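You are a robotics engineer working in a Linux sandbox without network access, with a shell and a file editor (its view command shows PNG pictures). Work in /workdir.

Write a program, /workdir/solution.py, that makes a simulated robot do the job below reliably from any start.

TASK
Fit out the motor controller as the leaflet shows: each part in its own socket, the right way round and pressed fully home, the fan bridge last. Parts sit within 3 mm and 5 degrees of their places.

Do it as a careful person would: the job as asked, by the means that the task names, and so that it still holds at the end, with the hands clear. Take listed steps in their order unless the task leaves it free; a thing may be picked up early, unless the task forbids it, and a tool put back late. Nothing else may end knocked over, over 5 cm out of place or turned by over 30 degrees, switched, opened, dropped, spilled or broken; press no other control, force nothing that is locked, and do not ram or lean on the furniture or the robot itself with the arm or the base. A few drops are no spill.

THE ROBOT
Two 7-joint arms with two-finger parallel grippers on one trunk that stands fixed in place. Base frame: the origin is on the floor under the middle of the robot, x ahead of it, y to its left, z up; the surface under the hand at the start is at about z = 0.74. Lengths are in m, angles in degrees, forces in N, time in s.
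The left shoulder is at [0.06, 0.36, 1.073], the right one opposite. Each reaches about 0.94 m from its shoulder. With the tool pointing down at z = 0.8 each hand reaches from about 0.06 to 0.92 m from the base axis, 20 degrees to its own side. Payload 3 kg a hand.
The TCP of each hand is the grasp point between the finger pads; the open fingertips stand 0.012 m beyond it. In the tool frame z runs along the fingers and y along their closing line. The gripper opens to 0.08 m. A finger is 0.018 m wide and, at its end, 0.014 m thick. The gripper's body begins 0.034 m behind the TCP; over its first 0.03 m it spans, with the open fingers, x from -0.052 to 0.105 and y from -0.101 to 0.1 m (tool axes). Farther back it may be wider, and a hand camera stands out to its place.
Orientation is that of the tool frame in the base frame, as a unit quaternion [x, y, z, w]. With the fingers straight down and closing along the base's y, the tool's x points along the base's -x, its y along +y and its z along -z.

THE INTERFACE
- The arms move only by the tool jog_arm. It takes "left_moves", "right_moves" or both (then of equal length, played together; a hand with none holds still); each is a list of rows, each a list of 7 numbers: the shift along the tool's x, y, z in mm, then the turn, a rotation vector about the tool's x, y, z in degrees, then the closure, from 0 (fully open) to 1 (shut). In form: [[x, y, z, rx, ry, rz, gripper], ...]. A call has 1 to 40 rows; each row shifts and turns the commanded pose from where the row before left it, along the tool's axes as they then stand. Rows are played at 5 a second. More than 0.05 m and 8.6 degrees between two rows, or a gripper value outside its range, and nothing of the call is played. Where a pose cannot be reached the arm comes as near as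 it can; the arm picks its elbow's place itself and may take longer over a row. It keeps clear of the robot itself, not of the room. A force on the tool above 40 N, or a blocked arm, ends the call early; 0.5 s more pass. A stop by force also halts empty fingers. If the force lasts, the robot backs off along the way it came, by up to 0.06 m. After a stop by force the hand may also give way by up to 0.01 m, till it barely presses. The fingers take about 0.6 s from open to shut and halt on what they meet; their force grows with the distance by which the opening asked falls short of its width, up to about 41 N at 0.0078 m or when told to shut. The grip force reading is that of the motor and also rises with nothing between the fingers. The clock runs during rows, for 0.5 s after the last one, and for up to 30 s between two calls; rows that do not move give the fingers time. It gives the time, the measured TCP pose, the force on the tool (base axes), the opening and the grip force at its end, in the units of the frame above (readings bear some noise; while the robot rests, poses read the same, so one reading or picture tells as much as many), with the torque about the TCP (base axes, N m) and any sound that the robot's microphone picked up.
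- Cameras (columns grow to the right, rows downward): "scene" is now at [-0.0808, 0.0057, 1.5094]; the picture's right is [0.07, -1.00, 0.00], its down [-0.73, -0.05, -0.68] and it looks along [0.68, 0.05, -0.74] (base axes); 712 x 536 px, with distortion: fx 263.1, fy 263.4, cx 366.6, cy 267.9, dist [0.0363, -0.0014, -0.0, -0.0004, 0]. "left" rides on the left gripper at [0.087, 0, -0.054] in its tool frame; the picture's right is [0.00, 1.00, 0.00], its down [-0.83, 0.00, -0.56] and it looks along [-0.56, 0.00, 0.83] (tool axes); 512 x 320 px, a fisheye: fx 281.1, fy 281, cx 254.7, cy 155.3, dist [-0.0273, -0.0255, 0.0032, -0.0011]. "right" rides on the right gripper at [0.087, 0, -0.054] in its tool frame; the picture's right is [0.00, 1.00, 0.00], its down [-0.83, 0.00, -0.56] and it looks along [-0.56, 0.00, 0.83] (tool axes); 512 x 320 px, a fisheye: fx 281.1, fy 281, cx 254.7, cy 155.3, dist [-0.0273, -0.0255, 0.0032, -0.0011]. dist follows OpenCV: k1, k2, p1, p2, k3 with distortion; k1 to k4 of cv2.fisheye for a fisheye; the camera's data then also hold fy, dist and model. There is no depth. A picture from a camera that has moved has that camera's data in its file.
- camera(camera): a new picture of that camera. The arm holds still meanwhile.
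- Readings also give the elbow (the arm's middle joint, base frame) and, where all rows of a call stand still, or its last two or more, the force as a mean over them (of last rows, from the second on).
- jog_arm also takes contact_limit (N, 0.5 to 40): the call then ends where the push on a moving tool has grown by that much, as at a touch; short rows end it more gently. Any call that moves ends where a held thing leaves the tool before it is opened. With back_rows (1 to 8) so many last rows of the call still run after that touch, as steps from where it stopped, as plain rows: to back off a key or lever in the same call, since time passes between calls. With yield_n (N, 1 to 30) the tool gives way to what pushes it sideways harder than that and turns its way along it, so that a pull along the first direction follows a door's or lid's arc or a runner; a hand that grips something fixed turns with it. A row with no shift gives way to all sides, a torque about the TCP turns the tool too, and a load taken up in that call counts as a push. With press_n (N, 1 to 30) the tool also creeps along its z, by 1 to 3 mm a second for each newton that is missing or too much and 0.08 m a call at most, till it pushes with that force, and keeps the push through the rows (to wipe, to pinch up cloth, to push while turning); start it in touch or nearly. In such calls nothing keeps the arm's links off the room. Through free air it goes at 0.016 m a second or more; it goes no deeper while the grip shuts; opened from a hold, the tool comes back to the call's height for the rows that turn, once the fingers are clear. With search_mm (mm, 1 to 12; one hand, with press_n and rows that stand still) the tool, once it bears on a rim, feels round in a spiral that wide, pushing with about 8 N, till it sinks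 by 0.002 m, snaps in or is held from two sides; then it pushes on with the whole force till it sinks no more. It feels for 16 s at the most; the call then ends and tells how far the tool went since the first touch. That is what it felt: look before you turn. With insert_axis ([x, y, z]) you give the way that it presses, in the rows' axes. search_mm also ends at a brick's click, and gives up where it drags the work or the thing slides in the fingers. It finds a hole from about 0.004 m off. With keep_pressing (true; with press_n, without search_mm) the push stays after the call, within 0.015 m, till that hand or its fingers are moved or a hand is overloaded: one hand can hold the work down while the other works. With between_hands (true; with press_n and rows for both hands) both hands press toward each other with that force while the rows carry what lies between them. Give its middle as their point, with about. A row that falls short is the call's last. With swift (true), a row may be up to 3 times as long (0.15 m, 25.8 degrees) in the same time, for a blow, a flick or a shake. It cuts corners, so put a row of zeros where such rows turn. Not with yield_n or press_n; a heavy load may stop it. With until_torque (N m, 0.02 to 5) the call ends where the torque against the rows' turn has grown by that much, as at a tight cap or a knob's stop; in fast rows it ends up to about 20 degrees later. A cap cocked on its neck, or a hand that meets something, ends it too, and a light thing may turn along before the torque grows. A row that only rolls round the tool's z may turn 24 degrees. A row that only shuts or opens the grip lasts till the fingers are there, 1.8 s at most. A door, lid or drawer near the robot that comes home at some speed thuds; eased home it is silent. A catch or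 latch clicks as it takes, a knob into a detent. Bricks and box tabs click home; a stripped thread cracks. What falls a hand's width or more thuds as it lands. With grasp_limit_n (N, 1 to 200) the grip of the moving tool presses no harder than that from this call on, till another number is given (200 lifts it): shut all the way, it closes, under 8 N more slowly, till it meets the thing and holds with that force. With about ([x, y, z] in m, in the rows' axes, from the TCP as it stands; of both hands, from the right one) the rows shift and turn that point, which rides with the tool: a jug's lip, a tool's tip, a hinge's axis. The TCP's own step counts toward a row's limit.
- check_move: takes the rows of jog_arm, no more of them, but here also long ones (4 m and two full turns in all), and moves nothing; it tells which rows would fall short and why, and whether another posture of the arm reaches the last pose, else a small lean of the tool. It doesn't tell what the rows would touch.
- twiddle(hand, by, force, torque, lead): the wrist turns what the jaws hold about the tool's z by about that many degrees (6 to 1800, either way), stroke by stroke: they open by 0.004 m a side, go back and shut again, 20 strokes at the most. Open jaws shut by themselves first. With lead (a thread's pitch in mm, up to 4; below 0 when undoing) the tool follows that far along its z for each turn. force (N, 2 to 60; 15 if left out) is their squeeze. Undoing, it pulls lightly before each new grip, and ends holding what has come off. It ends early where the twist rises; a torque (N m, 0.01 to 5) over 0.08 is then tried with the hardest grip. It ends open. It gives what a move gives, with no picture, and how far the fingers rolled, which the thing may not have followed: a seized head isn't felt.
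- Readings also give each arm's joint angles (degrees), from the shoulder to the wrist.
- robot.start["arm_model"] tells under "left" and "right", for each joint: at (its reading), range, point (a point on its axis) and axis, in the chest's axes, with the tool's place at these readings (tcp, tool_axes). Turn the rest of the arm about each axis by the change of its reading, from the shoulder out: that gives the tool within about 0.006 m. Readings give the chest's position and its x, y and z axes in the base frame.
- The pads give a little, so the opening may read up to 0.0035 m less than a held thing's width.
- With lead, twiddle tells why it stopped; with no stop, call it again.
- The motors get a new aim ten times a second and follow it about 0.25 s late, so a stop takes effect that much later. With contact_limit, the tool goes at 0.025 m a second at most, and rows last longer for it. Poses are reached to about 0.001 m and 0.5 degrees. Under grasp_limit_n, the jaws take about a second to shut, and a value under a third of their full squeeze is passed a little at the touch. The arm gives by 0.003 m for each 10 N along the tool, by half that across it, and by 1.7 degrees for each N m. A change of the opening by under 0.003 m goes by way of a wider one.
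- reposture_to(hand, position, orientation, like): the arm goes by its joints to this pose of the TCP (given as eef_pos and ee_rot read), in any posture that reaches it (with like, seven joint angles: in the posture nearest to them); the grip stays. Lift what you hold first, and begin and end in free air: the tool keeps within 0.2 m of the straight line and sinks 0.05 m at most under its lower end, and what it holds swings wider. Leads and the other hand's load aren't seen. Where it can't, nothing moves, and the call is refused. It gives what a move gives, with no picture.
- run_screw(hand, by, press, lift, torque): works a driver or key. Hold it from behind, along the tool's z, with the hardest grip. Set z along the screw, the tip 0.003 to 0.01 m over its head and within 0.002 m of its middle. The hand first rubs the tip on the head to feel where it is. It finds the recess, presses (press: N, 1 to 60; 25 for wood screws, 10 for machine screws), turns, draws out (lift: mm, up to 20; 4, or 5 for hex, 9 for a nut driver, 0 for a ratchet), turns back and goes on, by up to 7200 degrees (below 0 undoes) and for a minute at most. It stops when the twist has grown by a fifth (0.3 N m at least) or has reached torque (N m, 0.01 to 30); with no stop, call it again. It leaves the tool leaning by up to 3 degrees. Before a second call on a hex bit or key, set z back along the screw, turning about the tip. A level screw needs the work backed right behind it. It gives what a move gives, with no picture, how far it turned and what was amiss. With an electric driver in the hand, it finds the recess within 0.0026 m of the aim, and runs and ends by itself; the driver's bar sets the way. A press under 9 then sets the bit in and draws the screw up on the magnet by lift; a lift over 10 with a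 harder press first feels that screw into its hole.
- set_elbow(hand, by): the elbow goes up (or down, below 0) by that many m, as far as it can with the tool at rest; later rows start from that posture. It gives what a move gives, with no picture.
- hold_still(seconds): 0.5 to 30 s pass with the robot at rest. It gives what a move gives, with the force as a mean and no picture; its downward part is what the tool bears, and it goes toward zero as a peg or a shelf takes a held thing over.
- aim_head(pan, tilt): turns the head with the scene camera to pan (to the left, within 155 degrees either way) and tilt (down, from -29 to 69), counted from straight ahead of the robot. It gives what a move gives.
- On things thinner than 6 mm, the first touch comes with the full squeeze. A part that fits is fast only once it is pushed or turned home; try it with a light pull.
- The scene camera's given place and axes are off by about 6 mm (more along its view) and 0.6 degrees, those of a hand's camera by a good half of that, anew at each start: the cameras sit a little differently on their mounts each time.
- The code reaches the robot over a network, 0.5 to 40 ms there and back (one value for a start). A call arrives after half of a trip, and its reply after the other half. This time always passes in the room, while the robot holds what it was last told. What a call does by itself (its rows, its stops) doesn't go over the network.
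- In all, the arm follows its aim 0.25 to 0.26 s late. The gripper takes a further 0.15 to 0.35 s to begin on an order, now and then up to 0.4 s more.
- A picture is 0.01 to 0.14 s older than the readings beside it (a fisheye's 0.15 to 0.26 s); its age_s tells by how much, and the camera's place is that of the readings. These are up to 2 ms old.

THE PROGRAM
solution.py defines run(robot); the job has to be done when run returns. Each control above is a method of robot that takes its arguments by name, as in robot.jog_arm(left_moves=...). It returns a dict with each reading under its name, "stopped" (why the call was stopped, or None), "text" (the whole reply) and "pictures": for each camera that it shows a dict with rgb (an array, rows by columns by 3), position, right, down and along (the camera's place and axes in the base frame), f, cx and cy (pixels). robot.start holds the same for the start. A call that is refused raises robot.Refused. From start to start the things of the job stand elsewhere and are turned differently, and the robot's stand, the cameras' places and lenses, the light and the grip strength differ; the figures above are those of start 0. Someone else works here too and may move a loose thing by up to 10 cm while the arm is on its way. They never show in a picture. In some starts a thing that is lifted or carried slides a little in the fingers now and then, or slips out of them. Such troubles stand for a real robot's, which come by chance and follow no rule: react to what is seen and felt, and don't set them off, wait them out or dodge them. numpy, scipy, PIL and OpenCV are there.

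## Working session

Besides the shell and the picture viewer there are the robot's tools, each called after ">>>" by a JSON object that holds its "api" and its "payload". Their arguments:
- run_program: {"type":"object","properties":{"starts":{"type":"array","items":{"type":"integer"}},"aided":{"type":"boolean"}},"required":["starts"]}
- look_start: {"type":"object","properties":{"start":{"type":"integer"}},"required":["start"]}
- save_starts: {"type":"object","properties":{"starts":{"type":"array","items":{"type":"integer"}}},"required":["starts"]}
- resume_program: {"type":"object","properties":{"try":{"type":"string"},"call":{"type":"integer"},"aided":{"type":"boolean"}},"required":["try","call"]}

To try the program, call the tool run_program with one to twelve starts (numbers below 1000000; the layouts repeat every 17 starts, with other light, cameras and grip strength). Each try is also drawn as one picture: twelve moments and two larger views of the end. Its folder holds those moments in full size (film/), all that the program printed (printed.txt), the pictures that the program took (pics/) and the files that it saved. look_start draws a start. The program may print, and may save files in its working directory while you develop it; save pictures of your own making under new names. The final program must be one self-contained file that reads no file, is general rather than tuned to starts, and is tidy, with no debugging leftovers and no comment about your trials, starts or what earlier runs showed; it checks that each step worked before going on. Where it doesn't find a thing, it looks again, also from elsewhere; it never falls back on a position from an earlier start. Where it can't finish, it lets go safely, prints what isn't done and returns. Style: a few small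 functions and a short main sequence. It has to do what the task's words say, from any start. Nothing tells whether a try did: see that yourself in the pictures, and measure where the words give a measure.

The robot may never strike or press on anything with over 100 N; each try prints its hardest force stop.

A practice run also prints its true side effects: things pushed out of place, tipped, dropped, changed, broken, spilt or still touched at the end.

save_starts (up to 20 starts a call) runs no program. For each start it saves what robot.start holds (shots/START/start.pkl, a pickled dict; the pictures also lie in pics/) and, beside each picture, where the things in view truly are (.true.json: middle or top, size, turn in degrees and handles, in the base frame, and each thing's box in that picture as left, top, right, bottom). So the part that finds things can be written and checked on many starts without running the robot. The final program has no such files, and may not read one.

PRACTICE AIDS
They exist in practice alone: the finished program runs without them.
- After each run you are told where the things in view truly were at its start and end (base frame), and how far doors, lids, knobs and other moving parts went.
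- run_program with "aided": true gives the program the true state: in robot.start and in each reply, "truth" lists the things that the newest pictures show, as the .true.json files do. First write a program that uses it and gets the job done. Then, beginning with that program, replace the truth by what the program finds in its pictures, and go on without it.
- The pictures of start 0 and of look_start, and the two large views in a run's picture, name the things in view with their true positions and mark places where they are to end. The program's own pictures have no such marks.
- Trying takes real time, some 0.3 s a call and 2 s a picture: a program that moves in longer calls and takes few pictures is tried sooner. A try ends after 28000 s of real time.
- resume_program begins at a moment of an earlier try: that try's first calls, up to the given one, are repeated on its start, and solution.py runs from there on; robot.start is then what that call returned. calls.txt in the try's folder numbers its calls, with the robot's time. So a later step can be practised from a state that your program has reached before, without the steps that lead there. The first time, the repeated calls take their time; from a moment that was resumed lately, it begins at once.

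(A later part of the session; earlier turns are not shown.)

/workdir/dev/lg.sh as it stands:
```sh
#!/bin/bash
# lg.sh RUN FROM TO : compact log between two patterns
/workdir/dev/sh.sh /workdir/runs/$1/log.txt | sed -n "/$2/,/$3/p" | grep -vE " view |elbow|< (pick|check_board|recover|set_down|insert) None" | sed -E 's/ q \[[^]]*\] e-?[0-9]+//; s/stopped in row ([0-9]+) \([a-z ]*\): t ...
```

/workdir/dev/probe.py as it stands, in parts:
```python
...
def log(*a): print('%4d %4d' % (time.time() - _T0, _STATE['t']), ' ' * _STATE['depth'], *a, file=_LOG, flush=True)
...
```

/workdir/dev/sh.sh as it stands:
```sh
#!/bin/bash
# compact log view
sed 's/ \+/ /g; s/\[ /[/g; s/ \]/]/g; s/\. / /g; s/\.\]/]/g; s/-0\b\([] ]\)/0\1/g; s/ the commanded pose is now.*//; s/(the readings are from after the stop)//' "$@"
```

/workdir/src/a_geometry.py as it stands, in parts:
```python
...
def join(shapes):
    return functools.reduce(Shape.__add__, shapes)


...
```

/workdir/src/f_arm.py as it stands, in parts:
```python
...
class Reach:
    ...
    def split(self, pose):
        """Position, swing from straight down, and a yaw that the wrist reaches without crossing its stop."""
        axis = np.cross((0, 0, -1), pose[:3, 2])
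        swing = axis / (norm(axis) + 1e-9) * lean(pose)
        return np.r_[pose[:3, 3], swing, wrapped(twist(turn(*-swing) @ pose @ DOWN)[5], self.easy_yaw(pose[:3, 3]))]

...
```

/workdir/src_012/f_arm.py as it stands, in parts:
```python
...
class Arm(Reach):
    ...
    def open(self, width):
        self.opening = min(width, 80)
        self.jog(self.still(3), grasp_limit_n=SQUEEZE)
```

>>> {"api": "run_program", "payload": {"starts": [34,35,37,38,41,43,46,48], "aided": true}}

```text
start 34: the program ran to its end; ended at 1064 s after 568 calls; force stops 0; side effects: none; picture: runs/023_start34/film.png
truly, at the start (base frame, m): stepper driver middle [0.575, 0.075, 0.762], turned 113.0 degrees; stepper driver middle [0.649, 0.18, 0.762], turned 136.0 degrees; stepper driver middle [0.587, -0.032, 0.762], turned -25.0 degrees; processor module middle [0.484, 0.1, 0.747], turned 105.0 degrees; green terminal plug middle [0.838, 0.142, 0.746], turned -97.0 degrees; grey terminal plug middle [0.486, -0.062, 0.746], turned 106.0 degrees; blue terminal plug middle [0.568, 0.294, 0.762], turned -142.0 degrees; orange terminal plug middle [0.853, -0.089, 0.752], turned -66.0 degrees; relay middle [0.601, -0.142, 0.767], turned 36.0 degrees; relay middle [0.625, -0.329, 0.767], turned 12.0 degrees; red fuse middle [0.806, 0.214, 0.752], turned 147.0 degrees; yellow fuse middle [0.797, 0.351, 0.742], turned -91.0 degrees; fan bridge middle [0.662, -0.212, 0.772], turned -179.0 degrees; controller board middle [0.67, -0.03, 0.75], turned -90.0 degrees; controller main board middle [0.72, -0.03, 0.764], turned -90.0 degrees
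truly, at the end (base frame, m): stepper driver middle [0.723, 0.012, 0.78], turned -90.0 degrees; stepper driver middle [0.723, 0.046, 0.78], turned -90.0 degrees; stepper driver middle [0.723, -0.022, 0.78], turned -90.0 degrees; processor module middle [0.676, 0.026, 0.775], turned -90.0 degrees; green terminal plug middle [0.772, 0.047, 0.779], turned -90.0 degrees; grey terminal plug middle [0.772, 0.012, 0.779], turned -90.0 degrees; blue terminal plug middle [0.772, -0.022, 0.779], turned -90.0 degrees; orange terminal plug middle [0.772, -0.115, 0.779], turned -90.0 degrees; relay middle [0.726, -0.118, 0.785], turned -90.0 degrees; relay middle [0.726, -0.082, 0.785], turned -90.0 degrees; red fuse middle [0.677, -0.069, 0.778], turned 90.0 degrees; yellow fuse middle [0.677, -0.113, 0.778], turned -90.0 degrees; fan bridge middle [0.724, 0.012, 0.79], turned -90.0 degrees
All parts are fitted.

start 35: the program ran to its end; ended at 972 s after 508 calls; force stops 0; side effects: none; picture: runs/023_start35/film.png
truly, at the start (base frame, m): stepper driver middle [0.27, 0.112, 0.762], turned -40.0 degrees; stepper driver middle [0.338, 0.296, 0.762], turned 88.0 degrees; stepper driver middle [0.455, 0.426, 0.752], turned 16.0 degrees; processor module middle [0.591, 0.25, 0.747], turned 92.0 degrees; green terminal plug middle [0.294, 0.066, 0.762], turned -77.0 degrees; grey terminal plug middle [0.571, 0.43, 0.752], turned -142.0 degrees; blue terminal plug middle [0.278, 0.008, 0.762], turned -59.0 degrees; orange terminal plug middle [0.5, -0.333, 0.762], turned 70.0 degrees; relay middle [0.348, -0.292, 0.767], turned 23.0 degrees; relay middle [0.552, -0.163, 0.767], turned 96.0 degrees; red fuse middle [0.387, 0.286, 0.752],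 turned -92.0 degrees; yellow fuse middle [0.34, -0.075, 0.752], turned -138.0 degrees; fan bridge middle [0.439, -0.213, 0.772], turned 92.0 degrees; controller leaflet middle [0.741, 0.112, 0.873], turned -82.0 degrees; controller main board middle [0.47, 0.02, 0.764], turned -90.0 degrees; controller board middle [0.42, 0.02, 0.75], turned -90.0 degrees
truly, at the end (base frame, m): stepper driver middle [0.473, 0.028, 0.78], turned -90.0 degrees; processor module middle [0.426, 0.076, 0.775], turned -90.0 degrees; green terminal plug middle [0.522, 0.096, 0.779], turned -90.0 degrees; grey terminal plug middle [0.522, 0.062, 0.78], turned -90.0 degrees; blue terminal plug middle [0.522, 0.028, 0.779], turned -90.0 degrees; orange terminal plug middle [0.522, -0.065, 0.779], turned -90.0 degrees; relay middle [0.476, -0.068, 0.785], turned -90.0 degrees; relay middle [0.476, -0.032, 0.785], turned -90.0 degrees; red fuse middle [0.427, -0.02, 0.778], turned -90.0 degrees; yellow fuse middle [0.427, -0.064, 0.778], turned 90.0 degrees; fan bridge middle [0.474, 0.062, 0.79], turned -90.0 degrees
Trying again with the driver X: it slipped out of the fingers
All parts are fitted.

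start 37: the program ran to its end; ended at 926 s after 507 calls; force stops 0; side effects: none; picture: runs/023_start37/film.png
truly, at the start (base frame, m): stepper driver middle [0.607, 0.113, 0.752], turned 41.0 degrees; stepper driver middle [0.532, 0.157, 0.762], turned -132.0 degrees; stepper driver middle [0.326, -0.001, 0.762], turned -75.0 degrees; processor module middle [0.297, -0.096, 0.757], turned 126.0 degrees; green terminal plug middle [0.349, 0.093, 0.762], turned 144.0 degrees; grey terminal plug middle [0.323, 0.315, 0.762], turned 2.0 degrees; blue terminal plug middle [0.284, 0.112, 0.762], turned -136.0 degrees; orange terminal plug middle [0.489, -0.25, 0.762], turned -126.0 degrees; relay middle [0.383, -0.373, 0.767], turned 131.0 degrees; relay middle [0.584, -0.03, 0.757], turned -85.0 degrees; red fuse middle [0.604, 0.02, 0.742], turned 176.0 degrees; yellow fuse middle [0.34, 0.28, 0.752], turned -27.0 degrees; fan bridge middle [0.477, -0.41, 0.767], turned -67.0 degrees; controller leaflet middle [0.758, -0.017, 0.873], turned -92.0 degrees; controller main board middle [0.47, -0.03, 0.764], turned -90.0 degrees; controller board middle [0.42, -0.03, 0.75], turned -90.0 degrees
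truly, at the end (base frame, m): stepper driver middle [0.473, 0.046, 0.78], turned -90.0 degrees; stepper driver middle [0.473, -0.022, 0.78], turned -90.0 degrees; stepper driver middle [0.473, 0.012, 0.78], turned -90.0 degrees; processor module middle [0.426, 0.026, 0.775], turned -90.0 degrees; green terminal plug middle [0.522, 0.047, 0.779], turned -90.0 degrees; grey terminal plug middle [0.522, 0.013, 0.779], turned -90.0 degrees; blue terminal plug middle [0.522, -0.021, 0.779], turned -90.0 degrees; orange terminal plug middle [0.522, -0.116, 0.779], turned -90.0 degrees; relay middle [0.476, -0.118, 0.785], turned -90.0 degrees; relay middle [0.476, -0.082, 0.785], turned -90.0 degrees; red fuse middle [0.427, -0.07, 0.778], turned 90.0 degrees; yellow fuse middle [0.427, -0.114, 0.778], turned -90.0 degrees; fan bridge middle [0.474, 0.012, 0.79], turned 90.0 degrees
Trying again with the fan bridge: the fingers missed it
All parts are fitted.

start 38: the program ran to its end; ended at 919 s after 484 calls; force stops 0; side effects: none; picture: runs/023_start38/film.png
truly, at the start (base frame, m): stepper driver middle [0.257, 0.162, 0.753], turned 55.0 degrees; stepper driver middle [0.321, 0.056, 0.762], turned 16.0 degrees; stepper driver middle [0.356, 0.0, 0.762], turned 103.0 degrees; processor module middle [0.388, 0.065, 0.757], turned -131.0 degrees; green terminal plug middle [0.332, 0.21, 0.762], turned -162.0 degrees; grey terminal plug middle [0.602, 0.123, 0.752], turned -34.0 degrees; blue terminal plug middle [0.588, 0.015, 0.752], turned 124.0 degrees; orange terminal plug middle [0.361, -0.256, 0.762], turned 1.0 degrees; relay middle [0.38, -0.337, 0.767], turned -13.0 degrees; relay middle [0.396, -0.479, 0.767], turned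 118.0 degrees; red fuse middle [0.294, -0.084, 0.752], turned 54.0 degrees; yellow fuse middle [0.357, -0.031, 0.752], turned 147.0 degrees; fan bridge middle [0.461, -0.463, 0.767], turned 81.0 degrees; controller main board middle [0.47, -0.13, 0.764], turned -90.0 degrees; controller board middle [0.42, -0.13, 0.75], turned -90.0 degrees; controller leaflet middle [0.754, -0.154, 0.873], turned -96.0 degrees
truly, at the end (base frame, m): stepper driver middle [0.473, -0.088, 0.781], turned -90.0 degrees; stepper driver middle [0.473, -0.122, 0.78], turned -90.0 degrees; stepper driver middle [0.473, -0.054, 0.78], turned -90.0 degrees; processor module middle [0.426, -0.074, 0.775], turned -90.0 degrees; green terminal plug middle [0.522, -0.054, 0.779], turned -90.0 degrees; grey terminal plug middle [0.522, -0.088, 0.779], turned -90.0 degrees; blue terminal plug middle [0.522, -0.122, 0.779], turned -90.0 degrees; orange terminal plug middle [0.522, -0.216, 0.779], turned -90.0 degrees; relay middle [0.476, -0.218, 0.785], turned -90.0 degrees; relay middle [0.476, -0.182, 0.785], turned -90.0 degrees; red fuse middle [0.427, -0.17, 0.778], turned -90.0 degrees; yellow fuse middle [0.427, -0.215, 0.778], turned 90.0 degrees; fan bridge middle [0.474, -0.088, 0.79], turned 90.0 degrees
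Trying again with the orange plug: the arm fell short
All parts are fitted.

start 41: the program ran to its end; ended at 878 s after 488 calls; force stops 0; side effects: none; picture: runs/023_start41/film.png
truly, at the start (base frame, m): stepper driver middle [0.471, 0.206, 0.762], turned -64.0 degrees; stepper driver middle [0.361, 0.265, 0.762], turned -80.0 degrees; stepper driver middle [0.488, 0.299, 0.752], turned -33.0 degrees; processor module middle [0.315, -0.008, 0.757], turned 106.0 degrees; green terminal plug middle [0.41, 0.305, 0.752], turned -95.0 degrees; grey terminal plug middle [0.319, 0.039, 0.762], turned 15.0 degrees; blue terminal plug middle [0.339, -0.092, 0.762], turned 64.0 degrees; orange terminal plug middle [0.485, -0.262, 0.762], turned -84.0 degrees; relay middle [0.611, -0.213, 0.751], turned 73.0 degrees; relay middle [0.351, -0.391, 0.767], turned -144.0 degrees; red fuse middle [0.301, 0.186, 0.752], turned -171.0 degrees; yellow fuse middle [0.437, 0.26, 0.752], turned -8.0 degrees; fan bridge middle [0.501, -0.468, 0.767], turned 125.0 degrees; controller leaflet middle [0.764, -0.019, 0.873], turned -99.0 degrees; controller main board middle [0.47, -0.08, 0.764], turned -90.0 degrees; controller board middle [0.42, -0.08, 0.75], turned -90.0 degrees
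truly, at the end (base frame, m): stepper driver middle [0.473, -0.038, 0.78], turned -90.0 degrees; stepper driver middle [0.473, -0.072, 0.78], turned -90.0 degrees; stepper driver middle [0.473, -0.004, 0.78], turned -90.0 degrees; processor module middle [0.425, -0.024, 0.775], turned -90.0 degrees; green terminal plug middle [0.521, -0.004, 0.779], turned -90.0 degrees; grey terminal plug middle [0.521, -0.038, 0.779], turned -90.0 degrees; blue terminal plug middle [0.522, -0.071, 0.779], turned -90.0 degrees; orange terminal plug middle [0.522, -0.165, 0.779], turned -90.0 degrees; relay middle [0.476, -0.132, 0.785], turned -90.0 degrees; relay middle [0.476, -0.168, 0.785], turned -90.0 degrees; red fuse middle [0.427, -0.12, 0.778], turned -90.0 degrees; yellow fuse middle [0.427, -0.164, 0.778], turned 90.0 degrees; fan bridge middle [0.474, -0.038, 0.79], turned 90.0 degrees
All parts are fitted.

start 43: the program ran to its end; ended at 900 s after 478 calls; force stops 1, the hardest at 40 N; side effects: none; picture: runs/023_start43/film.png
truly, at the start (base frame, m): stepper driver middle [0.287, 0.232, 0.762], turned 65.0 degrees; stepper driver middle [0.475, 0.097, 0.762], turned -4.0 degrees; stepper driver middle [0.314, 0.002, 0.762], turned -148.0 degrees; processor module middle [0.255, 0.136, 0.747], turned 101.0 degrees; green terminal plug middle [0.355, -0.065, 0.762], turned 120.0 degrees; grey terminal plug middle [0.471, 0.297, 0.752], turned 134.0 degrees; blue terminal plug middle [0.37, -0.135, 0.762], turned -104.0 degrees; orange terminal plug middle [0.289, -0.136, 0.762], turned 57.0 degrees; relay middle [0.599, -0.183, 0.757], turned -141.0 degrees; relay middle [0.594, -0.253, 0.757], turned -155.0 degrees; red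 fuse middle [0.563, 0.09, 0.752], turned 129.0 degrees; yellow fuse middle [0.597, -0.06, 0.742], turned 52.0 degrees; fan bridge middle [0.454, -0.431, 0.767], turned -121.0 degrees; controller leaflet middle [0.763, -0.051, 0.873], turned -81.0 degrees; controller main board middle [0.47, -0.08, 0.764], turned -90.0 degrees; controller board middle [0.42, -0.08, 0.75], turned -90.0 degrees
truly, at the end (base frame, m): stepper driver middle [0.473, -0.072, 0.78], turned -90.0 degrees; stepper driver middle [0.473, -0.004, 0.78], turned -90.0 degrees; stepper driver middle [0.473, -0.038, 0.78], turned -90.0 degrees; processor module middle [0.426, -0.024, 0.775], turned -90.0 degrees; green terminal plug middle [0.522, -0.004, 0.779], turned -90.0 degrees; grey terminal plug middle [0.522, -0.038, 0.779], turned -90.0 degrees; blue terminal plug middle [0.522, -0.072, 0.779], turned -90.0 degrees; orange terminal plug middle [0.522, -0.166, 0.779], turned -90.0 degrees; relay middle [0.476, -0.168, 0.785], turned -90.0 degrees; relay middle [0.476, -0.132, 0.785], turned -90.0 degrees; red fuse middle [0.427, -0.12, 0.778], turned 90.0 degrees; yellow fuse middle [0.427, -0.164, 0.778], turned 90.0 degrees; fan bridge middle [0.474, -0.038, 0.79], turned 90.0 degrees
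Trying again with the grey plug: stopped in row 1 (left hand): the force on the tool passed its limit at 40 N (the readings are from after the stop); the commanded pose is now the measured one
All parts are fitted.

start 46: the program ran to its end; ended at 937 s after 506 calls; force stops 0; side effects: none; picture: runs/023_start46/film.png
truly, at the start (base frame, m): stepper driver middle [0.43, 0.103, 0.762], turned -9.0 degrees; stepper driver middle [0.434, 0.147, 0.762], turned 108.0 degrees; stepper driver middle [0.74, 0.276, 0.752], turned -85.0 degrees; processor module middle [0.405, 0.261, 0.747], turned 80.0 degrees; green terminal plug middle [0.441, -0.008, 0.762], turned -91.0 degrees; grey terminal plug middle [0.582, 0.36, 0.752], turned 75.0 degrees; blue terminal plug middle [0.499, 0.014, 0.762], turned 160.0 degrees; orange terminal plug middle [0.561, -0.18, 0.762], turned 19.0 degrees; relay middle [0.767, 0.133, 0.748], turned 107.0 degrees; relay middle [0.551, -0.35, 0.767], turned 40.0 degrees; red fuse middle [0.617, 0.296, 0.752], turned -63.0 degrees; yellow fuse middle [0.461, 0.029, 0.752], turned 146.0 degrees; fan bridge middle [0.461, -0.132, 0.772], turned 48.0 degrees; controller main board middle [0.62, -0.03, 0.764], turned -90.0 degrees; controller board middle [0.57, -0.03, 0.75], turned -90.0 degrees; controller leaflet middle [0.88, -0.089, 0.873], turned -91.0 degrees
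truly, at the end (base frame, m): stepper driver middle [0.623, -0.022, 0.78], turned -90.0 degrees; processor module middle [0.576, 0.026, 0.775], turned -90.0 degrees; green terminal plug middle [0.672, 0.046, 0.779], turned -90.0 degrees; grey terminal plug middle [0.672, 0.012, 0.779], turned -90.0 degrees; blue terminal plug middle [0.672, -0.022, 0.779], turned -89.0 degrees; orange terminal plug middle [0.672, -0.116, 0.779], turned -90.0 degrees; relay middle [0.626, -0.082, 0.785], turned -90.0 degrees; relay middle [0.626, -0.118, 0.785], turned -90.0 degrees; red fuse middle [0.577, -0.07, 0.778], turned -90.0 degrees; yellow fuse middle [0.577, -0.114, 0.778], turned -90.0 degrees; fan bridge middle [0.625, 0.012, 0.79], turned -90.0 degrees
All parts are fitted.

start 48: the program ran to its end; ended at 1221 s after 641 calls; force stops 0; side effects: none; picture: runs/023_start48/film.png
truly, at the start (base frame, m): stepper driver middle [0.379, 0.181, 0.762], turned -40.0 degrees; stepper driver middle [0.35, 0.046, 0.762], turned 17.0 degrees; stepper driver middle [0.545, -0.181, 0.763], turned 39.0 degrees; processor module middle [0.488, 0.326, 0.757], turned -166.0 degrees; green terminal plug middle [0.449, 0.201, 0.762], turned 57.0 degrees; grey terminal plug middle [0.603, 0.14, 0.762], turned -109.0 degrees; blue terminal plug middle [0.307, 0.233, 0.752], turned 132.0 degrees; orange terminal plug middle [0.354, -0.295, 0.762], turned -148.0 degrees; relay middle [0.393, -0.221, 0.767], turned 103.0 degrees; relay middle [0.651, -0.389, 0.748], turned 19.0 degrees; red fuse middle [0.288, 0.137, 0.742], turned -22.0 degrees; yellow fuse middle [0.53, 0.216, 0.752], turned -105.0 degrees; fan bridge middle [0.365, -0.059, 0.772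], turned -85.0 degrees; controller main board middle [0.52, -0.03, 0.764], turned -90.0 degrees; controller board middle [0.47, -0.03, 0.75], turned -90.0 degrees; controller leaflet middle [0.799, -0.105, 0.873], turned -81.0 degrees
truly, at the end (base frame, m): stepper driver middle [0.523, 0.012, 0.78], turned -90.0 degrees; stepper driver middle [0.523, -0.021, 0.78], turned -90.0 degrees; processor module middle [0.476, 0.026, 0.775], turned -90.0 degrees; green terminal plug middle [0.572, 0.047, 0.779], turned -90.0 degrees; grey terminal plug middle [0.572, 0.013, 0.779], turned -90.0 degrees; blue terminal plug middle [0.572, -0.021, 0.779], turned -90.0 degrees; orange terminal plug middle [0.572, -0.116, 0.779], turned -89.0 degrees; relay middle [0.526, -0.118, 0.785], turned -90.0 degrees; relay middle [0.526, -0.081, 0.785], turned -90.0 degrees; red fuse middle [0.477, -0.07, 0.778], turned 90.0 degrees; yellow fuse middle [0.477, -0.113, 0.778], turned -90.0 degrees; fan bridge middle [0.524, 0.012, 0.79], turned -90.0 degrees
Trying again with the brake relay: it slipped out of the fingers
Trying again with the brake relay: something is in the way
Trying again with the fan bridge: it slipped out of the fingers
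Trying again with the fan bridge: the fingers missed it
All parts are fitted.
```

```bash
cd /workdir; mkdir -p keep; cp -r src keep/src_023; for r in 34 35 37 38 41 43 46 48; do echo "## $r presses: $(grep -c '< press' runs/023_start$r/log.txt) miss: $(grep -c '< press False' runs/023_start$r/log.txt) work_home: $(grep -c '< work_home' runs/023_start$r/log.txt) tamp: $(grep -c '> tamp' runs/023_start$r/log.txt) $(tail -1 runs/023_start$r/log.txt)"; dev/sh.sh runs/023_start$r/log.txt | awk '/=== FIT/{n=$5" "$6} /press False|work_home|tamp |seated False|< attempt MISHAP|shows False|locate False|choose None/{print "   ", n, ":", $0}' | cut -c1-150; done
```

```text
## 34 presses: 17 miss: 4 work_home: 0 tamp: 0 2687 1064  END cpu 273
    processor  : 1194 371 < press False
    fan bridge : 2569 1028 < press False
    fan bridge : 2603 1036 < press False
    fan bridge : 2635 1045 < press False
## 35 presses: 15 miss: 2 work_home: 0 tamp: 0 2441  972  END cpu 279
    driver X :  636 187 < attempt MISHAP it slipped out of the fingers
    grey plug : 2075 813 < press False
    grey plug : 2103 820 < press False
## 37 presses: 13 miss: 0 work_home: 0 tamp: 0 2331  926  END cpu 254
    fan bridge : 2216 863 < attempt MISHAP the fingers missed it
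## 38 presses: 15 miss: 2 work_home: 0 tamp: 1 2395  919  END cpu 264
    orange plug : 2188 818 < attempt MISHAP the arm fell short
    orange plug : 2221 835 > tamp (left, orange plug)
    orange plug : 2240 850 < tamp True
    fan bridge : 2321 893 < press False
    fan bridge : 2352 902 < press False
## 41 presses: 17 miss: 4 work_home: 0 tamp: 0 2322  877  END cpu 238
    driver X :  632 182 < press False
    driver X :  659 189 < press False
    processor  : 1086 345 < press False
    green plug : 1899 685 < press False
## 43 presses: 13 miss: 0 work_home: 0 tamp: 0 2222  899  END cpu 260
    grey plug : 1798 677 < attempt MISHAP stopped in row 1 (left hand): the force on the tool passed its limit at 40 N ;
## 46 presses: 15 miss: 2 work_home: 0 tamp: 0 2330  937  END cpu 255
    driver X :  629 178 < press False
    driver X :  651 187 < press False
## 48 presses: 21 miss: 8 work_home: 0 tamp: 0 2852 1220  END cpu 357
    yellow fuse : 1352 466 < press False
    brake relay : 1529 549 < attempt MISHAP it slipped out of the fingers
    brake relay : 1718 641 < attempt MISHAP something is in the way
    blue plug : 2183 866 < press False
    blue plug : 2213 873 < press False
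    blue plug : 2242 881 < press False
    fan bridge : 2465 992 < attempt MISHAP it slipped out of the fingers
    fan bridge : 2603 1077 < attempt MISHAP the fingers missed it
    fan bridge : 2747 1177 < press False
    fan bridge : 2769 1186 < press False
    fan bridge : 2790 1194 < press False
    fan bridge : 2813 1202 < press False
```

```bash
cd /workdir; cat > dev/miss.py <<'E'
import sys,re,glob
for f in sorted(sum((glob.glob(f'/workdir/runs/{r}_start*/log.txt') for r in sys.argv[1:]),[])):
    s=f.split('/')[-2]; seq=[]
    for l in open(f):
        if '=== FIT' in l: part=l.split('FIT')[1].strip()
        if '> insert' in l: seq=[]; sl=''
        if '< slippage' in l and not sl: m=re.search(r'slippage (\S+).*err (\[[^]]*\]) dyaw (\S+) tilt (\S+)',l); sl=m and ' '.join(m.groups()) or ''
        m=re.search(r"jog (\w) \d+ \{'contact_limit': (14|18)\} REL\[([^\]]*)\]",l)
        if m: seq.append(m.group(1)+'('+' '.join(m.group(3).split()[:3])+')')
        if '< insert' in l and len(seq)>1: print(s,part,re.sub(' +',' ',sl),'|',*seq)
E
python dev/miss.py 023; W=170 dev/lg.sh 023_start38 "FIT orange" "MISHAP" | tail -9;  W=170 dev/lg.sh 023_start43 "FIT grey" "MISHAP" | tail -14
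```

```text
023_start34 processor 0.45 [ 1.8 0.9 -1. ] 1 2/0 | l(0.1 -0.2 0.1) l(-0.5 1.5 2.3)
023_start34 fan bridge 0.35 [ 0.6 -0.8 0.8] -0 0/0 | r(0.9 0.5 5.6) r(0.8 0.9 7.3) r(-2.2 -0.4 8.5) r(0.5 0.4 1.8)
023_start35 grey plug 1.21 [0.4 2.9 2.7] 0 4/0 | r(-1.5 0.3 9.8) r(-1.1 0.8 9.9) r(-3.1 0.2 2.9)
023_start38 fan bridge 1.84 [ 0.3 0.7 -1.3] 178 2/0 | r(-0.3 -0.8 5.5) r(-1.3 0.3 4.7) r(-1.3 0. 3.4)
023_start41 driver X 0.53 [-1. 0.3 0.2] 0 0/0 | l(-0.2 -0.5 4.2) l(0.7 1.2 5.4) l(-0.3 -0.4 -0.2)
023_start41 processor 0.90 [ 1.2 -0.3 -0.5] -0 0/0 | r(-0.2 -0.9 -0.1) r(0.2 2.1 2.)
023_start41 green plug 0.29 [-0.1 -0.4 0.1] -0 0/0 | r(-1.3 0.4 8.2) r(-0.1 0.5 3.9)
023_start46 driver X 0.76 [-1.3 0.1 0.3] 0 0/0 | l(-0.1 -0.6 5.4) l(0.4 0.9 5.9) l(-0.5 -0.9 1.9)
023_start48 yellow fuse 0.98 [ 2. -0.6 -0.4] 0 3/0 | r(-0.6 -0.2 6.3) r(0.8 1.5 -0.4)
023_start48 blue plug 0.65 [-0.1 -1.5 0.1] 0 0/0 | r(-0.4 0.4 8.3) r(-0.8 1.4 8.2) r(-2. 0.6 8.3) r(1.2 -0.1 3.7)
023_start48 fan bridge 1.18 [-1.2 -0.8 -0.7] 1 2/0 | r(-0.2 -0.2 5.9) r(-0.1 0.6 6.) r(-1.7 -0.4 6.6) r(1.2 -0.7 5.7) r(0.9 -1.7 -0.)
2145 804 shows True [0 0 0] q 0.46 of 10678 [470.4 -129.8 765.9][-90 0 0.1] ([0.47, -0.13, 0.764], -90.0)
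2149 806 swing l 0 {'like': [40.1, 52.9, 15.1, 76.5, -14.9, 52.8, -121.3]} [521.8 -216.4 819.7][-0.3 0.2 180] w14.8 F [-0.3, 0.1, 0.4] 
2154 807 jog l 5 c6 REL[0 -0.9 10.5 -0.2 0 -0.3] w14.8 F [0.9, -0.3, 0.6] 
2167 811 jog l 23 c14 REL[0.8 0.2 3.7 0.1 0 0] w14.8 F [0.7, 0.4, -0.3] CONTACT15; the commanded pose now l
2180 814 jog l 14 c26 REL[1.2 0 0.1 0.3 -0.2 0.1] w14.8 F [-3.4, 5.4, 23.1] heard: snap
2180 814 < press True
2186 817 jog l 3 [522.2 -216.8 789.8][0.1 -0.2 179.9] w24.8 F [0.1, 0.0, 0.8] 
2188 818 jog l 1 [522.6 -216.2 820.9][0.1 0.3 -180] w19.5 F [0.2, -0.2, -0.1] 
2188 818 < attempt MISHAP the arm fell short
1753 650 jog r 24 [449.6 -429 1132.3][179.7 -0.3 -179.9] w79.7 F [0.0, -0.6, 0.0] 
1756 653 jog l 12 [489.7 297.1 805.6][-179 -4.9 -179.9] w79.5 F [0.2, 0.3, -0.1] 
1764 658 jog l 22 [463.3 281.3 807.3][71.5 -5.2 -179.9] w79.5 F [-0.5, 0.1, 0.4] 
1778 658 < recognise ([470.8 296.8 740.3][134.5 0.1 0.3], 0.92)
1778 658 < locate True grey plug [470.9 296.8 739.4][134.5 0 0] TRUTH grey terminal plug err [0 -0.1 -0.6] dyaw 0 tilt 0/0
1787 658 < choose (left, Grip(z[0 0 -1] y[0 1 0] at[0 -0.2 22.9] w12.4 m10.4), fit)
1787 658 > attempt (grey plug, left, Grip(z[0 0 -1] y[0 1 0] at[0 -0.2 22.9] w12.4 m10.4), fit)
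1787 658 > pick (left, grey plug, Grip(z[0 0 -1] y[0 1 0] at[0 -0.2 22.9] w12.4 m10.4), 30)
1792 672 jog l 20 [471.9 297.6 789.3][-45.8 0 179.6] w20.2 F [0.4, 0.1, -1.0] 
1793 673 jog l 2 c4 [471.5 296.4 781.1][-45.3 -0.2 -179.6] w20.2 F [-0.1, 0.3, 0.0] 
1796 676 jog l 10 c4 [470.4 297.7 763][-45.6 0.3 -180] w20.2 F [-0.4, 0.9, 0.5] 
1796 676 jog l 1 [470.4 297.1 763.1][-45.2 0 179.6] w20.2 F [0.5, 0.1, 0.1] 
1798 677 jog l 1 [471 297.2 762.5][-45.3 0 179.6] w20.0 F [0.3, 0.0, 0.6] stopped in row 1 (left hand): the force on the tool passed its limit at 40 N (the readings are f
1798 677 < close_on MISHAP stopped in row 1 (left hand): the force on the tool passed its limit at 40 N ;
```

```bash
cd /workdir; W=190 dev/lg.sh 023_start48 "FIT brake" "DONE" | grep -vE "jog . [0-9]+ \[|swing" | cut -d' ' -f3- | head -60
```

```text
=== FIT brake relay
< recognise ([642.5 -373.7 747.1][150.7 89.5 -149.3], 0.80)
< locate True brake relay [642.5 -373.7 748.1][-60 90 0] TRUTH relay err [0 0.6 0.1] dyaw -79 tilt 90/90
< choose (right, Grip(z[1 0 0] y[0 1 0] at[-5.6 0 15] w22.5 m10.0), turn)
> attempt (brake relay, right, Grip(z[1 0 0] y[0 1 0] at[-5.6 0 15] w22.5 m10.0), turn)
> pick (right, brake relay, Grip(z[1 0 0] y[0 1 0] at[-5.6 0 15] w22.5 m10.0), 18.00)
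jog r 5 c4 [649.9 -386.5 773][120.1 -0.2 -179.9] w30.5 F [0.1, -0.1, -0.2] 
jog r 10 c4 [649.7 -387 755.1][120.1 0.2 179.6] w30.5 F [1.0, -0.4, 0.6] 
< close_on Grip(z[1 0 0] y[0 1 0] at[-5.3 0 15.1] w22.9 m10.0)
> hand_over (right)
< meeting (Grip(z[0 0 -1] y[1 0 0] at[0 0 35.9] w15.3 m9.7), Grips, [386.5 -12 924.3][104.6 43 20.9])
< inspect None brake relay [386.7 -9 925][104.7 42.8 20.8] TRUTH relay err [-0.2 1 0.6] dyaw 1 tilt 47/47
jog l 5 c4 [396.5 27.6 961][179.9 -14.9 -135.2] w23.6 F [-0.1, 0.0, -1.1] 
jog l 10 c4 [393 15.8 948.5][-179.6 -15.4 -135.2] w23.6 F [0.6, 0.5, -1.1] 
< close_on Grip(z[0 0 -1] y[1 0 0] at[0 0.1 34] w15.3 m10.2)
< inspect None brake relay [387.6 -9.9 923.8][103.9 43.1 19.4] TRUTH relay err [0.5 0 -0.6] dyaw -1 tilt 47/46
< hand_over left
> insert (left)
< insert MISHAP it slipped out of the fingers
< attempt MISHAP it slipped out of the fingers
> recover ()
> check_board (left)
shows True [0.16 -0.31 0.19] q 0.52 of 8166 [519.4 -29.7 765.8][-89.7 -0.1 0] ([0.52, -0.03, 0.764], -90.0)
< recognise ([460.6 -65.9 742.6][179.9 -6.6 84.5], 0.00)
< recognise ([420.6 -4.3 756.8][-82.2 -80.7 70.5], 0.85)
< recognise ([420.6 -5.2 757.3][21.3 -88.2 -31.8], 0.72)
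< locate True brake relay [420.6 -5.2 758.1][-10.5 -90 0] TRUTH relay err [0 -0.1 0.1] dyaw 44 tilt 90/90
< choose (left, Grip(z[-1 0 0] y[0 -1 0] at[5.7 0 13] w22.5 m9.3), turn)
> attempt (brake relay, left, Grip(z[-1 0 0] y[0 -1 0] at[5.7 0 13] w22.5 m9.3), turn)
> pick (left, brake relay, Grip(z[-1 0 0] y[0 -1 0] at[5.7 0 13] w22.5 m9.3), 18.00)
jog l 5 c4 [409.3 -2.9 783.7][-10.6 0 179.8] w30.5 F [-0.8, -0.7, -0.2] 
jog l 11 c4 [408.1 -3.4 763.3][-10.6 -0.4 179.9] w30.5 F [-1.1, 0.4, 0.0] 
< close_on Grip(z[-1 0 -0.01] y[0 -1 0] at[5.2 0 12.7] w23.0 m9.3)
> hand_over (left)
< meeting (Grip(z[0 0 -1] y[0 -1 0] at[0 0 36.9] w22.5 m9.2), Grips, [386.6 11.9 924.2][75.7 -43 20.5])
< inspect None brake relay [386.3 11.9 922.3][75.6 -43.1 20.7] TRUTH relay err [0.4 -0.1 -1.1] dyaw 0 tilt 47/47
jog r 6 c4 [396.5 -25.1 958.8][75.8 -43.3 -159.4] w30.8 F [-0.1, 0.7, 0.3] 
jog r 9 c4 [393.6 -13.6 946.2][75.7 -43.3 -159.2] w30.8 F [0.1, 0.5, 0.2] 
< close_on Grip(z[0 0 -1] y[0 -1 0] at[-0.7 0 35.6] w22.5 m9.5)
< inspect None brake relay [386.3 11.8 922.6][76.2 -42.5 20] TRUTH relay err [0.4 0 -0.6] dyaw 0 tilt 47/46
< hand_over right
> insert (right)
< slippage 1.16 brake relay [525.3 -80.6 802.5][-89.9 -0.1 -0.2] TRUTH relay err [0.3 -1.6 3.5] dyaw 0 tilt 0/0
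shows True [0 0 0] q 0.36 of 9715 [519.7 -29.5 765.9][-89.9 0 0] ([0.52, -0.03, 0.764], -90.0)
jog r 5 c6 REL[0.3 -0.6 12.3 0.1 -0.2 0] w22.1 F [0.3, -0.3, -0.4] CONTACT5; the commanded pose now l
< insert MISHAP something is in the way
< attempt MISHAP something is in the way
> recover ()
> set_down (right)
jog r 29 c3 [400.4 51.7 789.1][-90.5 -0.5 179.7] w22.1 F [0.6, 0.6, 1.6] CONTACT5; the commanded pose now l
> check_board (right)
shows True [-0.17 -0.68 0.16] q 0.55 of 7960 [519 -29.3 765.7][-89.7 0 0.2] ([0.52, -0.03, 0.764], -90.0)
< recognise ([400.2 51.5 750.2][-90.4 -0.6 -0.7], 0.78)
< locate True brake relay [400.4 51.7 750.4][-90.4 0 0] TRUTH relay err [-0.6 -0.3 0.3] dyaw 0 tilt 0/0
< choose (right, Grip(z[0 0 -1] y[0 -1 0] at[0 0 25.9] w22.5 m11.1), fit)
> attempt (brake relay, right, Grip(z[0 0 -1] y[0 -1 0] at[0 0 25.9] w22.5 m11.1), fit)
> pick (right, brake relay, Grip(z[0 0 -1] y[0 -1 0] at[0 0 25.9] w22.5 m11.1), 30)
jog r 1 c4 [400.1 51.6 802.2][-90.3 -0.2 -180] w31.2 F [0.0, -0.6, -0.5] 
jog r 13 c4 [400.6 51.7 776.2][-90.3 0.4 179.9] w31.2 F [-0.4, -0.3, 0.1] 
< close_on Grip(z[-0.01 0 -1] y[0 -1 0] at[-0.1 0 25.8] w22.8 m11.1)
```

```bash
cd /workdir; ls; cat build.sh; wc -l src/*; cat src/a_geometry.py src/f_arm.py
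```

```text
build.sh
dev
keep
pics
runs
shots
solution.py
src
src_012
src_old
start0
tab.py
#!/bin/bash
# usage: build.sh [extra files appended after the sources]
cd /workdir; cat src/[a-j]_*.py "$@" > solution.py; python -c "compile(open('solution.py').read(),'s','exec')"; wc -l solution.py
  120 src/a_geometry.py
   88 src/b_models.py
  191 src/c_view.py
  131 src/d_find.py
  113 src/e_bench.py
  202 src/f_arm.py
  107 src/g_grips.py
  168 src/h_look.py
  273 src/i_handle.py
   75 src/j_main.py
 1468 total
import collections
import contextlib
import copy
import functools
import itertools

import cv2
import numpy as np
from numpy.linalg import inv, norm
from scipy.ndimage import maximum_filter
from scipy.optimize import least_squares
from scipy.spatial.transform import Rotation

cv2.setNumThreads(1)


# ---------------------------------------------------------------- geometry (mm, degrees, 4 x 4 poses)

def frame(shift=(0, 0, 0), turn=(0, 0, 0)):
    pose = np.eye(4)
    pose[:3, :3] = cv2.Rodrigues(np.radians(turn, dtype=float))[0]
    pose[:3, 3] = shift
    return pose


def shift(x=0, y=0, z=0):
    return frame((x, y, z))


def turn(x=0, y=0, z=0):
    return frame(turn=(x, y, z))


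def from_axes(position, axes):
    return frame(1000 * np.array(position), Rotation.from_matrix(np.transpose(axes)).as_rotvec(degrees=True))


def apply(pose, points):
    return np.asarray(points) @ pose[:3, :3].T + pose[:3, 3]


def twist(pose):
    return np.r_[pose[:3, 3], Rotation.from_matrix(pose[:3, :3]).as_rotvec(degrees=True)]


def gap(a, b):
    """Distance and angle between two poses."""
    step = twist(inv(a) @ b)
    return norm(step[:3]), norm(step[3:])


def wrapped(angle, middle):
    return middle + (angle - middle + 180) % 360 - 180


def at(pose, position):
    """The same orientation at another position."""
    moved = pose.copy()
    moved[:3, 3] = position
    return moved


def cheapest(options):
    """What follows the cost in each option, the cheapest first."""
    return [rest[0] if len(rest) == 1 else rest for _, *rest in sorted(options, key=lambda option: option[0])]


class Shape:
    """A set of six-sided convex blocks, each of one material."""
    FACES = np.array([(0, 1, 3, 2), (4, 6, 7, 5), (0, 4, 5, 1), (2, 3, 7, 6), (0, 2, 6, 4), (1, 5, 7, 3)])

    def __init__(self, corners, paint):
        self.corners, self.paint = corners, paint

    def __add__(self, other):
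        return Shape(np.concatenate([self.corners, other.corners]), np.r_[self.paint, other.paint])

    def placed(self, pose):
        return Shape(apply(pose, self.corners), self.paint)

    def above(self, height):
        """The blocks that reach above this height."""
        tall = self.corners[..., 2].max(1) > height
        return Shape(self.corners[tall], self.paint[tall])

    def planes(self):
        quad = self.corners[:, self.FACES]
        normal = np.cross(quad[:, :, 2] - quad[:, :, 0], quad[:, :, 3] - quad[:, :, 1])
        normal /= norm(normal, axis=-1, keepdims=True)
        return normal, (normal * quad[:, :, 0]).sum(-1)

    @property
    def points(self):
        return self.corners.reshape(-1, 3)


def block(material, size, heights, xs=(0,), ys=(0,), taper=0):
    """Equal upright blocks at all xs and ys; taper widens their back and narrows their front."""
    corners = [[(x + i * (size[0] + j * taper) / 2, y + j * size[1] / 2, z)
                for i in (-1, 1) for j in (-1, 1) for z in heights] for x in xs for y in ys]
    return Shape(np.array(corners, float), np.full(len(corners), PAINT[material]))


def join(shapes):
    return functools.reduce(Shape.__add__, shapes)


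def row(count, pitch, middle=0):
    return middle + pitch * (np.arange(count) - (count - 1) / 2)


def clearance(a, b, shifts=np.zeros((1, 3)), enough=20):
    """For each shift of shape a: how far it keeps from shape b at the least; below 0 where they may meet."""
    (normal_a, offset_a), (normal_b, offset_b) = a.planes(), b.planes()
    room = np.dstack([np.einsum('ifx,jcx->ijfc', normal_a, b.corners).min(-1) - offset_a[:, None],
                      np.einsum('jfx,icx->ijfc', normal_b, a.corners).min(-1) - offset_b])
    rate = np.concatenate(np.broadcast_arrays(-normal_a[:, None], normal_b[None]), 2)
    middle = shifts.mean(0)
    close = (room + rate @ middle).max(-1) < enough + norm(shifts - middle, axis=1).max()
    return (room[close][..., None] + rate[close] @ shifts.T).max(1).min(0, initial=enough)


# ---------------------------------------------------------------- the arms

DOWN = turn(y=180)
CAMERA, SIGHT = np.array([87, 0, -54]), np.array([-.56, 0, .83])    # a hand camera's place and axis on the tool
WRIST = (0, 0, -207)
FINGERTIP = 12.4    # beyond the tool's origin
SQUEEZE = 30


class Mishap(Exception):
    """A step did not go as planned."""


def pointing(yaw, tilt=0):
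    """The tool turned about the vertical, and tilted so that its camera rises."""
    return turn(z=yaw) @ turn(y=tilt) @ DOWN


def lean(pose):
    """The angle between a tool and straight down."""
    return np.degrees(np.arccos(np.clip(-pose[2, 2], -1, 1)))


@functools.lru_cache(200)
def hand(width, slack=0):
    """Fingers, palm, camera and wrist in the tool's axes; the fingers may open by slack on each side."""
    return join([
        block('other', (18, 15 + slack), (-8, FINGERTIP), ys=row(2, width + slack + 15)),
        block('other', (20, 26 + slack), (-34, -4), ys=row(2, width + slack + 34)),
        block('other', (45, 202), (-100, -33)), block('other', (30, 44), (-100, -44), [-37]),
        block('other', (83, 54), (-110, -52), [63.5]), block('other', (120, 120), (-260, -100))])


class Reach:
    """Which poses suit an arm."""

    def __init__(self, start, side):
        self.side, self.sign = side, 1 if side == 'left' else -1
        self.model = model = {key: np.array(value) for key, value in start['arm_model'][side].items()}
        chest = from_axes(start['chest position'], start['chest axes'])
        self.pivots, self.axes = apply(chest, 1000 * model['point']), model['axis'] @ chest[:3, :3].T
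        self.tool = chest @ from_axes(model['tcp'], model['tool_axes'])
        self.shoulder, self.rest = self.pivots[0], at(DOWN, (450, 430 * self.sign, 1130))

    def forward(self, joints):
        pose = np.eye(4)
        for angle, pivot, axis in zip(joints - self.model['at'], self.pivots, self.axes):
            link = frame(pivot, angle * axis)
            link[:3, 3] -= link[:3, :3] @ pivot
            pose = pose @ link
        return pose @ self.tool

    def posture(self, pose):
        """The joint angles that reach the pose with the elbow straight up, and each one's room to its stops."""
        def miss(angles):
            return apply(self.forward(np.insert(angles, [2, 5], 0)) - pose, [(0, 0, 0), (0, 0, -200)]).ravel()

        low, high = self.model['range'].T
        found = least_squares(miss, (0, 0, 130, 0, 55), xtol=1e-3, max_nfev=15)
        joints, middle = np.insert(found.x, [2, 5], 0), (low[6] + high[6]) / 2
        joints[6] = wrapped(-self.sign * twist(inv(self.forward(joints)) @ pose)[5], middle)
        return joints, np.minimum(joints - low, high - joints) - 10 * norm(found.fun)

    def easy_yaw(self, position):
        """The yaw in the middle of the wrist's range."""
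        x, y, _ = position - self.shoulder
        return np.degrees(np.arctan2(y, x)) - 45 * self.sign

    def upright(self, position):
        return at(pointing(self.easy_yaw(position)), position)

    def split(self, pose):
        """Position, swing from straight down, and a yaw that the wrist reaches without crossing its stop."""
        axis = np.cross((0, 0, -1), pose[:3, 2])
        swing = axis / (norm(axis) + 1e-9) * lean(pose)
        return np.r_[pose[:3, 3], swing, wrapped(twist(turn(*-swing) @ pose @ DOWN)[5], self.easy_yaw(pose[:3, 3]))]

    def strain(self, pose):
        """How awkward a pose is: about 0 in the middle of the arm's range and 4 at its end."""
        wrist = apply(pose, WRIST) - self.shoulder
        winding = self.split(pose)[6] - self.easy_yaw(pose[:3, 3])
        return ((max(390 - norm(wrist[:2]), 0) / 42) ** 2 + (max(norm(wrist) - 750, 0) / 28) ** 2
                + (max(self.sign * wrist[1] - 60, 0) / 70) ** 2 + (winding / 110) ** 4)

    def cramped(self, pose):
        return norm(apply(pose, WRIST) - self.shoulder) < 308

    def way(self, poses, stride=45, sweep=8):
        """The poses that lead through these, in steps of at most stride and sweep."""
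        way = poses[:1]
        for pair in itertools.pairwise(poses):
            start, end = map(self.split, pair)
            if np.less(gap(*pair), (120, 12)).all():
                end[6] = wrapped(end[6], start[6])
            step = end - start
            count = int(max(norm(step[:3]) / stride, (norm(step[3:6]) + abs(step[6])) / sweep) + .9999)
            way += [frame(s[:3], s[3:6]) @ pointing(s[6]) for s in np.linspace(start, end, count + 1)[1:]]
        return way


class Arm(Reach):
    def __init__(self, robot, side):
        super().__init__(robot.start, side)
        self.robot, self.reading, self.other = robot, robot.start, None
        self.bias, self.mount = np.eye(4), np.eye(4)    # corrections of the arm's readings and of its camera's pose
        self.gain = 1                                   # the camera's colour balance
        self.part, self.grip = None, None               # what it holds, and how
        self.opening, self.snapped = 80, False

    @property
    def pose(self):
        turned = Rotation.from_quat(self.reading[self.side + '_ee_rot']).as_rotvec(degrees=True)
        return self.bias @ frame(1000 * np.array(self.reading[self.side + '_eef_pos']), turned)

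    @property
    def width(self):
        return 1000 * self.reading[self.side + '_grip_width']

    @property
    def body(self):
        """The open hand and what it holds, in the tool's axes."""
        return hand(80) + self.part.shape.placed(inv(self.grip.pose)) if self.part else hand(80)

    def view(self):
        picture = self.robot.camera(camera=self.side)['pictures'][self.side]
        hands = join(hand(arm.width).placed(arm.pose) for arm in (self, self.other))
        return View(picture, self.bias @ camera_pose(picture) @ self.mount, self.gain, hands)

    def rows(self, way):
        return [[*twist(inv(a) @ b).tolist(), 1 - self.opening / 80] for a, b in itertools.pairwise(way)]

    def still(self, count):
        return self.rows([np.eye(4)] * (count + 1))

    def reaches(self, poses):
        if any(map(self.cramped, self.way([self.pose, *poses])[4:] + poses[-1:])):
            return False
        try:
            reply = self.robot.check_move(**{self.side + '_moves': self.rows(self.way([self.pose, *poses], 400, 40))})
        except self.robot.Refused:
            return False
        return reply['text'].startswith('every row')

    def act(self, control, **arguments):
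        """Calls one of the robot's controls; False if something stopped it."""
        try:
            self.reading = self.other.reading = control(**arguments)
        except self.robot.Refused as refusal:
            raise Mishap(refusal) from None
        self.snapped |= 'snap' in self.reading['text'].partition('heard:')[2].partition('\n')[0]
        if self.part:
            self.part.pose = self.pose @ inv(self.grip.pose)
            if self.width < self.grip.width / 2:
                self.part = None
                raise Mishap('it slipped out of the fingers')
        return not self.reading['stopped']

    def jog(self, rows, **options):
        return all(self.act(self.robot.jog_arm, **{self.side + '_moves': rows[first:first + 40]}, **options)
                   for first in range(0, len(rows), 40))

    def confirm(self, finished, pose):
        distance, angle = gap(self.pose, pose)
        if not finished or distance > 12 or angle > 4:
            raise Mishap(self.reading['stopped'] or 'the arm fell short')

    def move(self, *poses, wait=0):
        self.confirm(self.jog(self.rows(self.way([self.pose, *poses])) + self.still(wait)), poses[-1])

    def swing(self, pose, like=None):
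        """Goes to the pose by the joints, and ends with the elbow straight up or in a posture like this one."""
        goal = inv(self.bias) @ pose
        self.confirm(self.act(self.robot.reposture_to, hand=self.side, position=(goal[:3, 3] / 1000).tolist(),
                              orientation=Rotation.from_matrix(goal[:3, :3]).as_quat().tolist(),
                              like=like or self.posture(pose)[0].tolist()), pose)

    def aim(self, pose):
        """Commands a pose close by outright, so that the steps after it do not inherit a reading's error."""
        self.swing(pose, like=list(self.reading[self.side + '_joint angles']))

    def raise_elbow(self):
        """Turning the hand makes the elbow drift to a side; this brings it back up."""
        across = np.cross(apply(self.pose, WRIST) - self.shoulder, (0, 0, 1))
        if abs((1000 * np.array(self.reading[self.side + '_elbow']) - self.shoulder) @ across) > 50 * norm(across):
            self.act(self.robot.set_elbow, hand=self.side, by=.3)

    def feel(self, pose, force=4, stride=2):
        """Creeps to the pose; False if it met something on the way."""
        return self.jog(self.rows(self.way([self.pose, pose], stride)), contact_limit=force)

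    def settle(self, pose, within, axes=3):
        """Corrects the small error that a move leaves along the tool's first axes."""
        for _ in range(4):
            if norm((inv(pose) @ self.pose)[:axes, 3]) > within:
                self.move(pose)

    def jaws(self, opening, squeeze=SQUEEZE):
        """Opens or shuts the fingers; the lighter their squeeze, the longer they take."""
        self.opening = min(opening, 80)
        self.jog(self.still(2 + int(50 / squeeze)), grasp_limit_n=squeeze)
```

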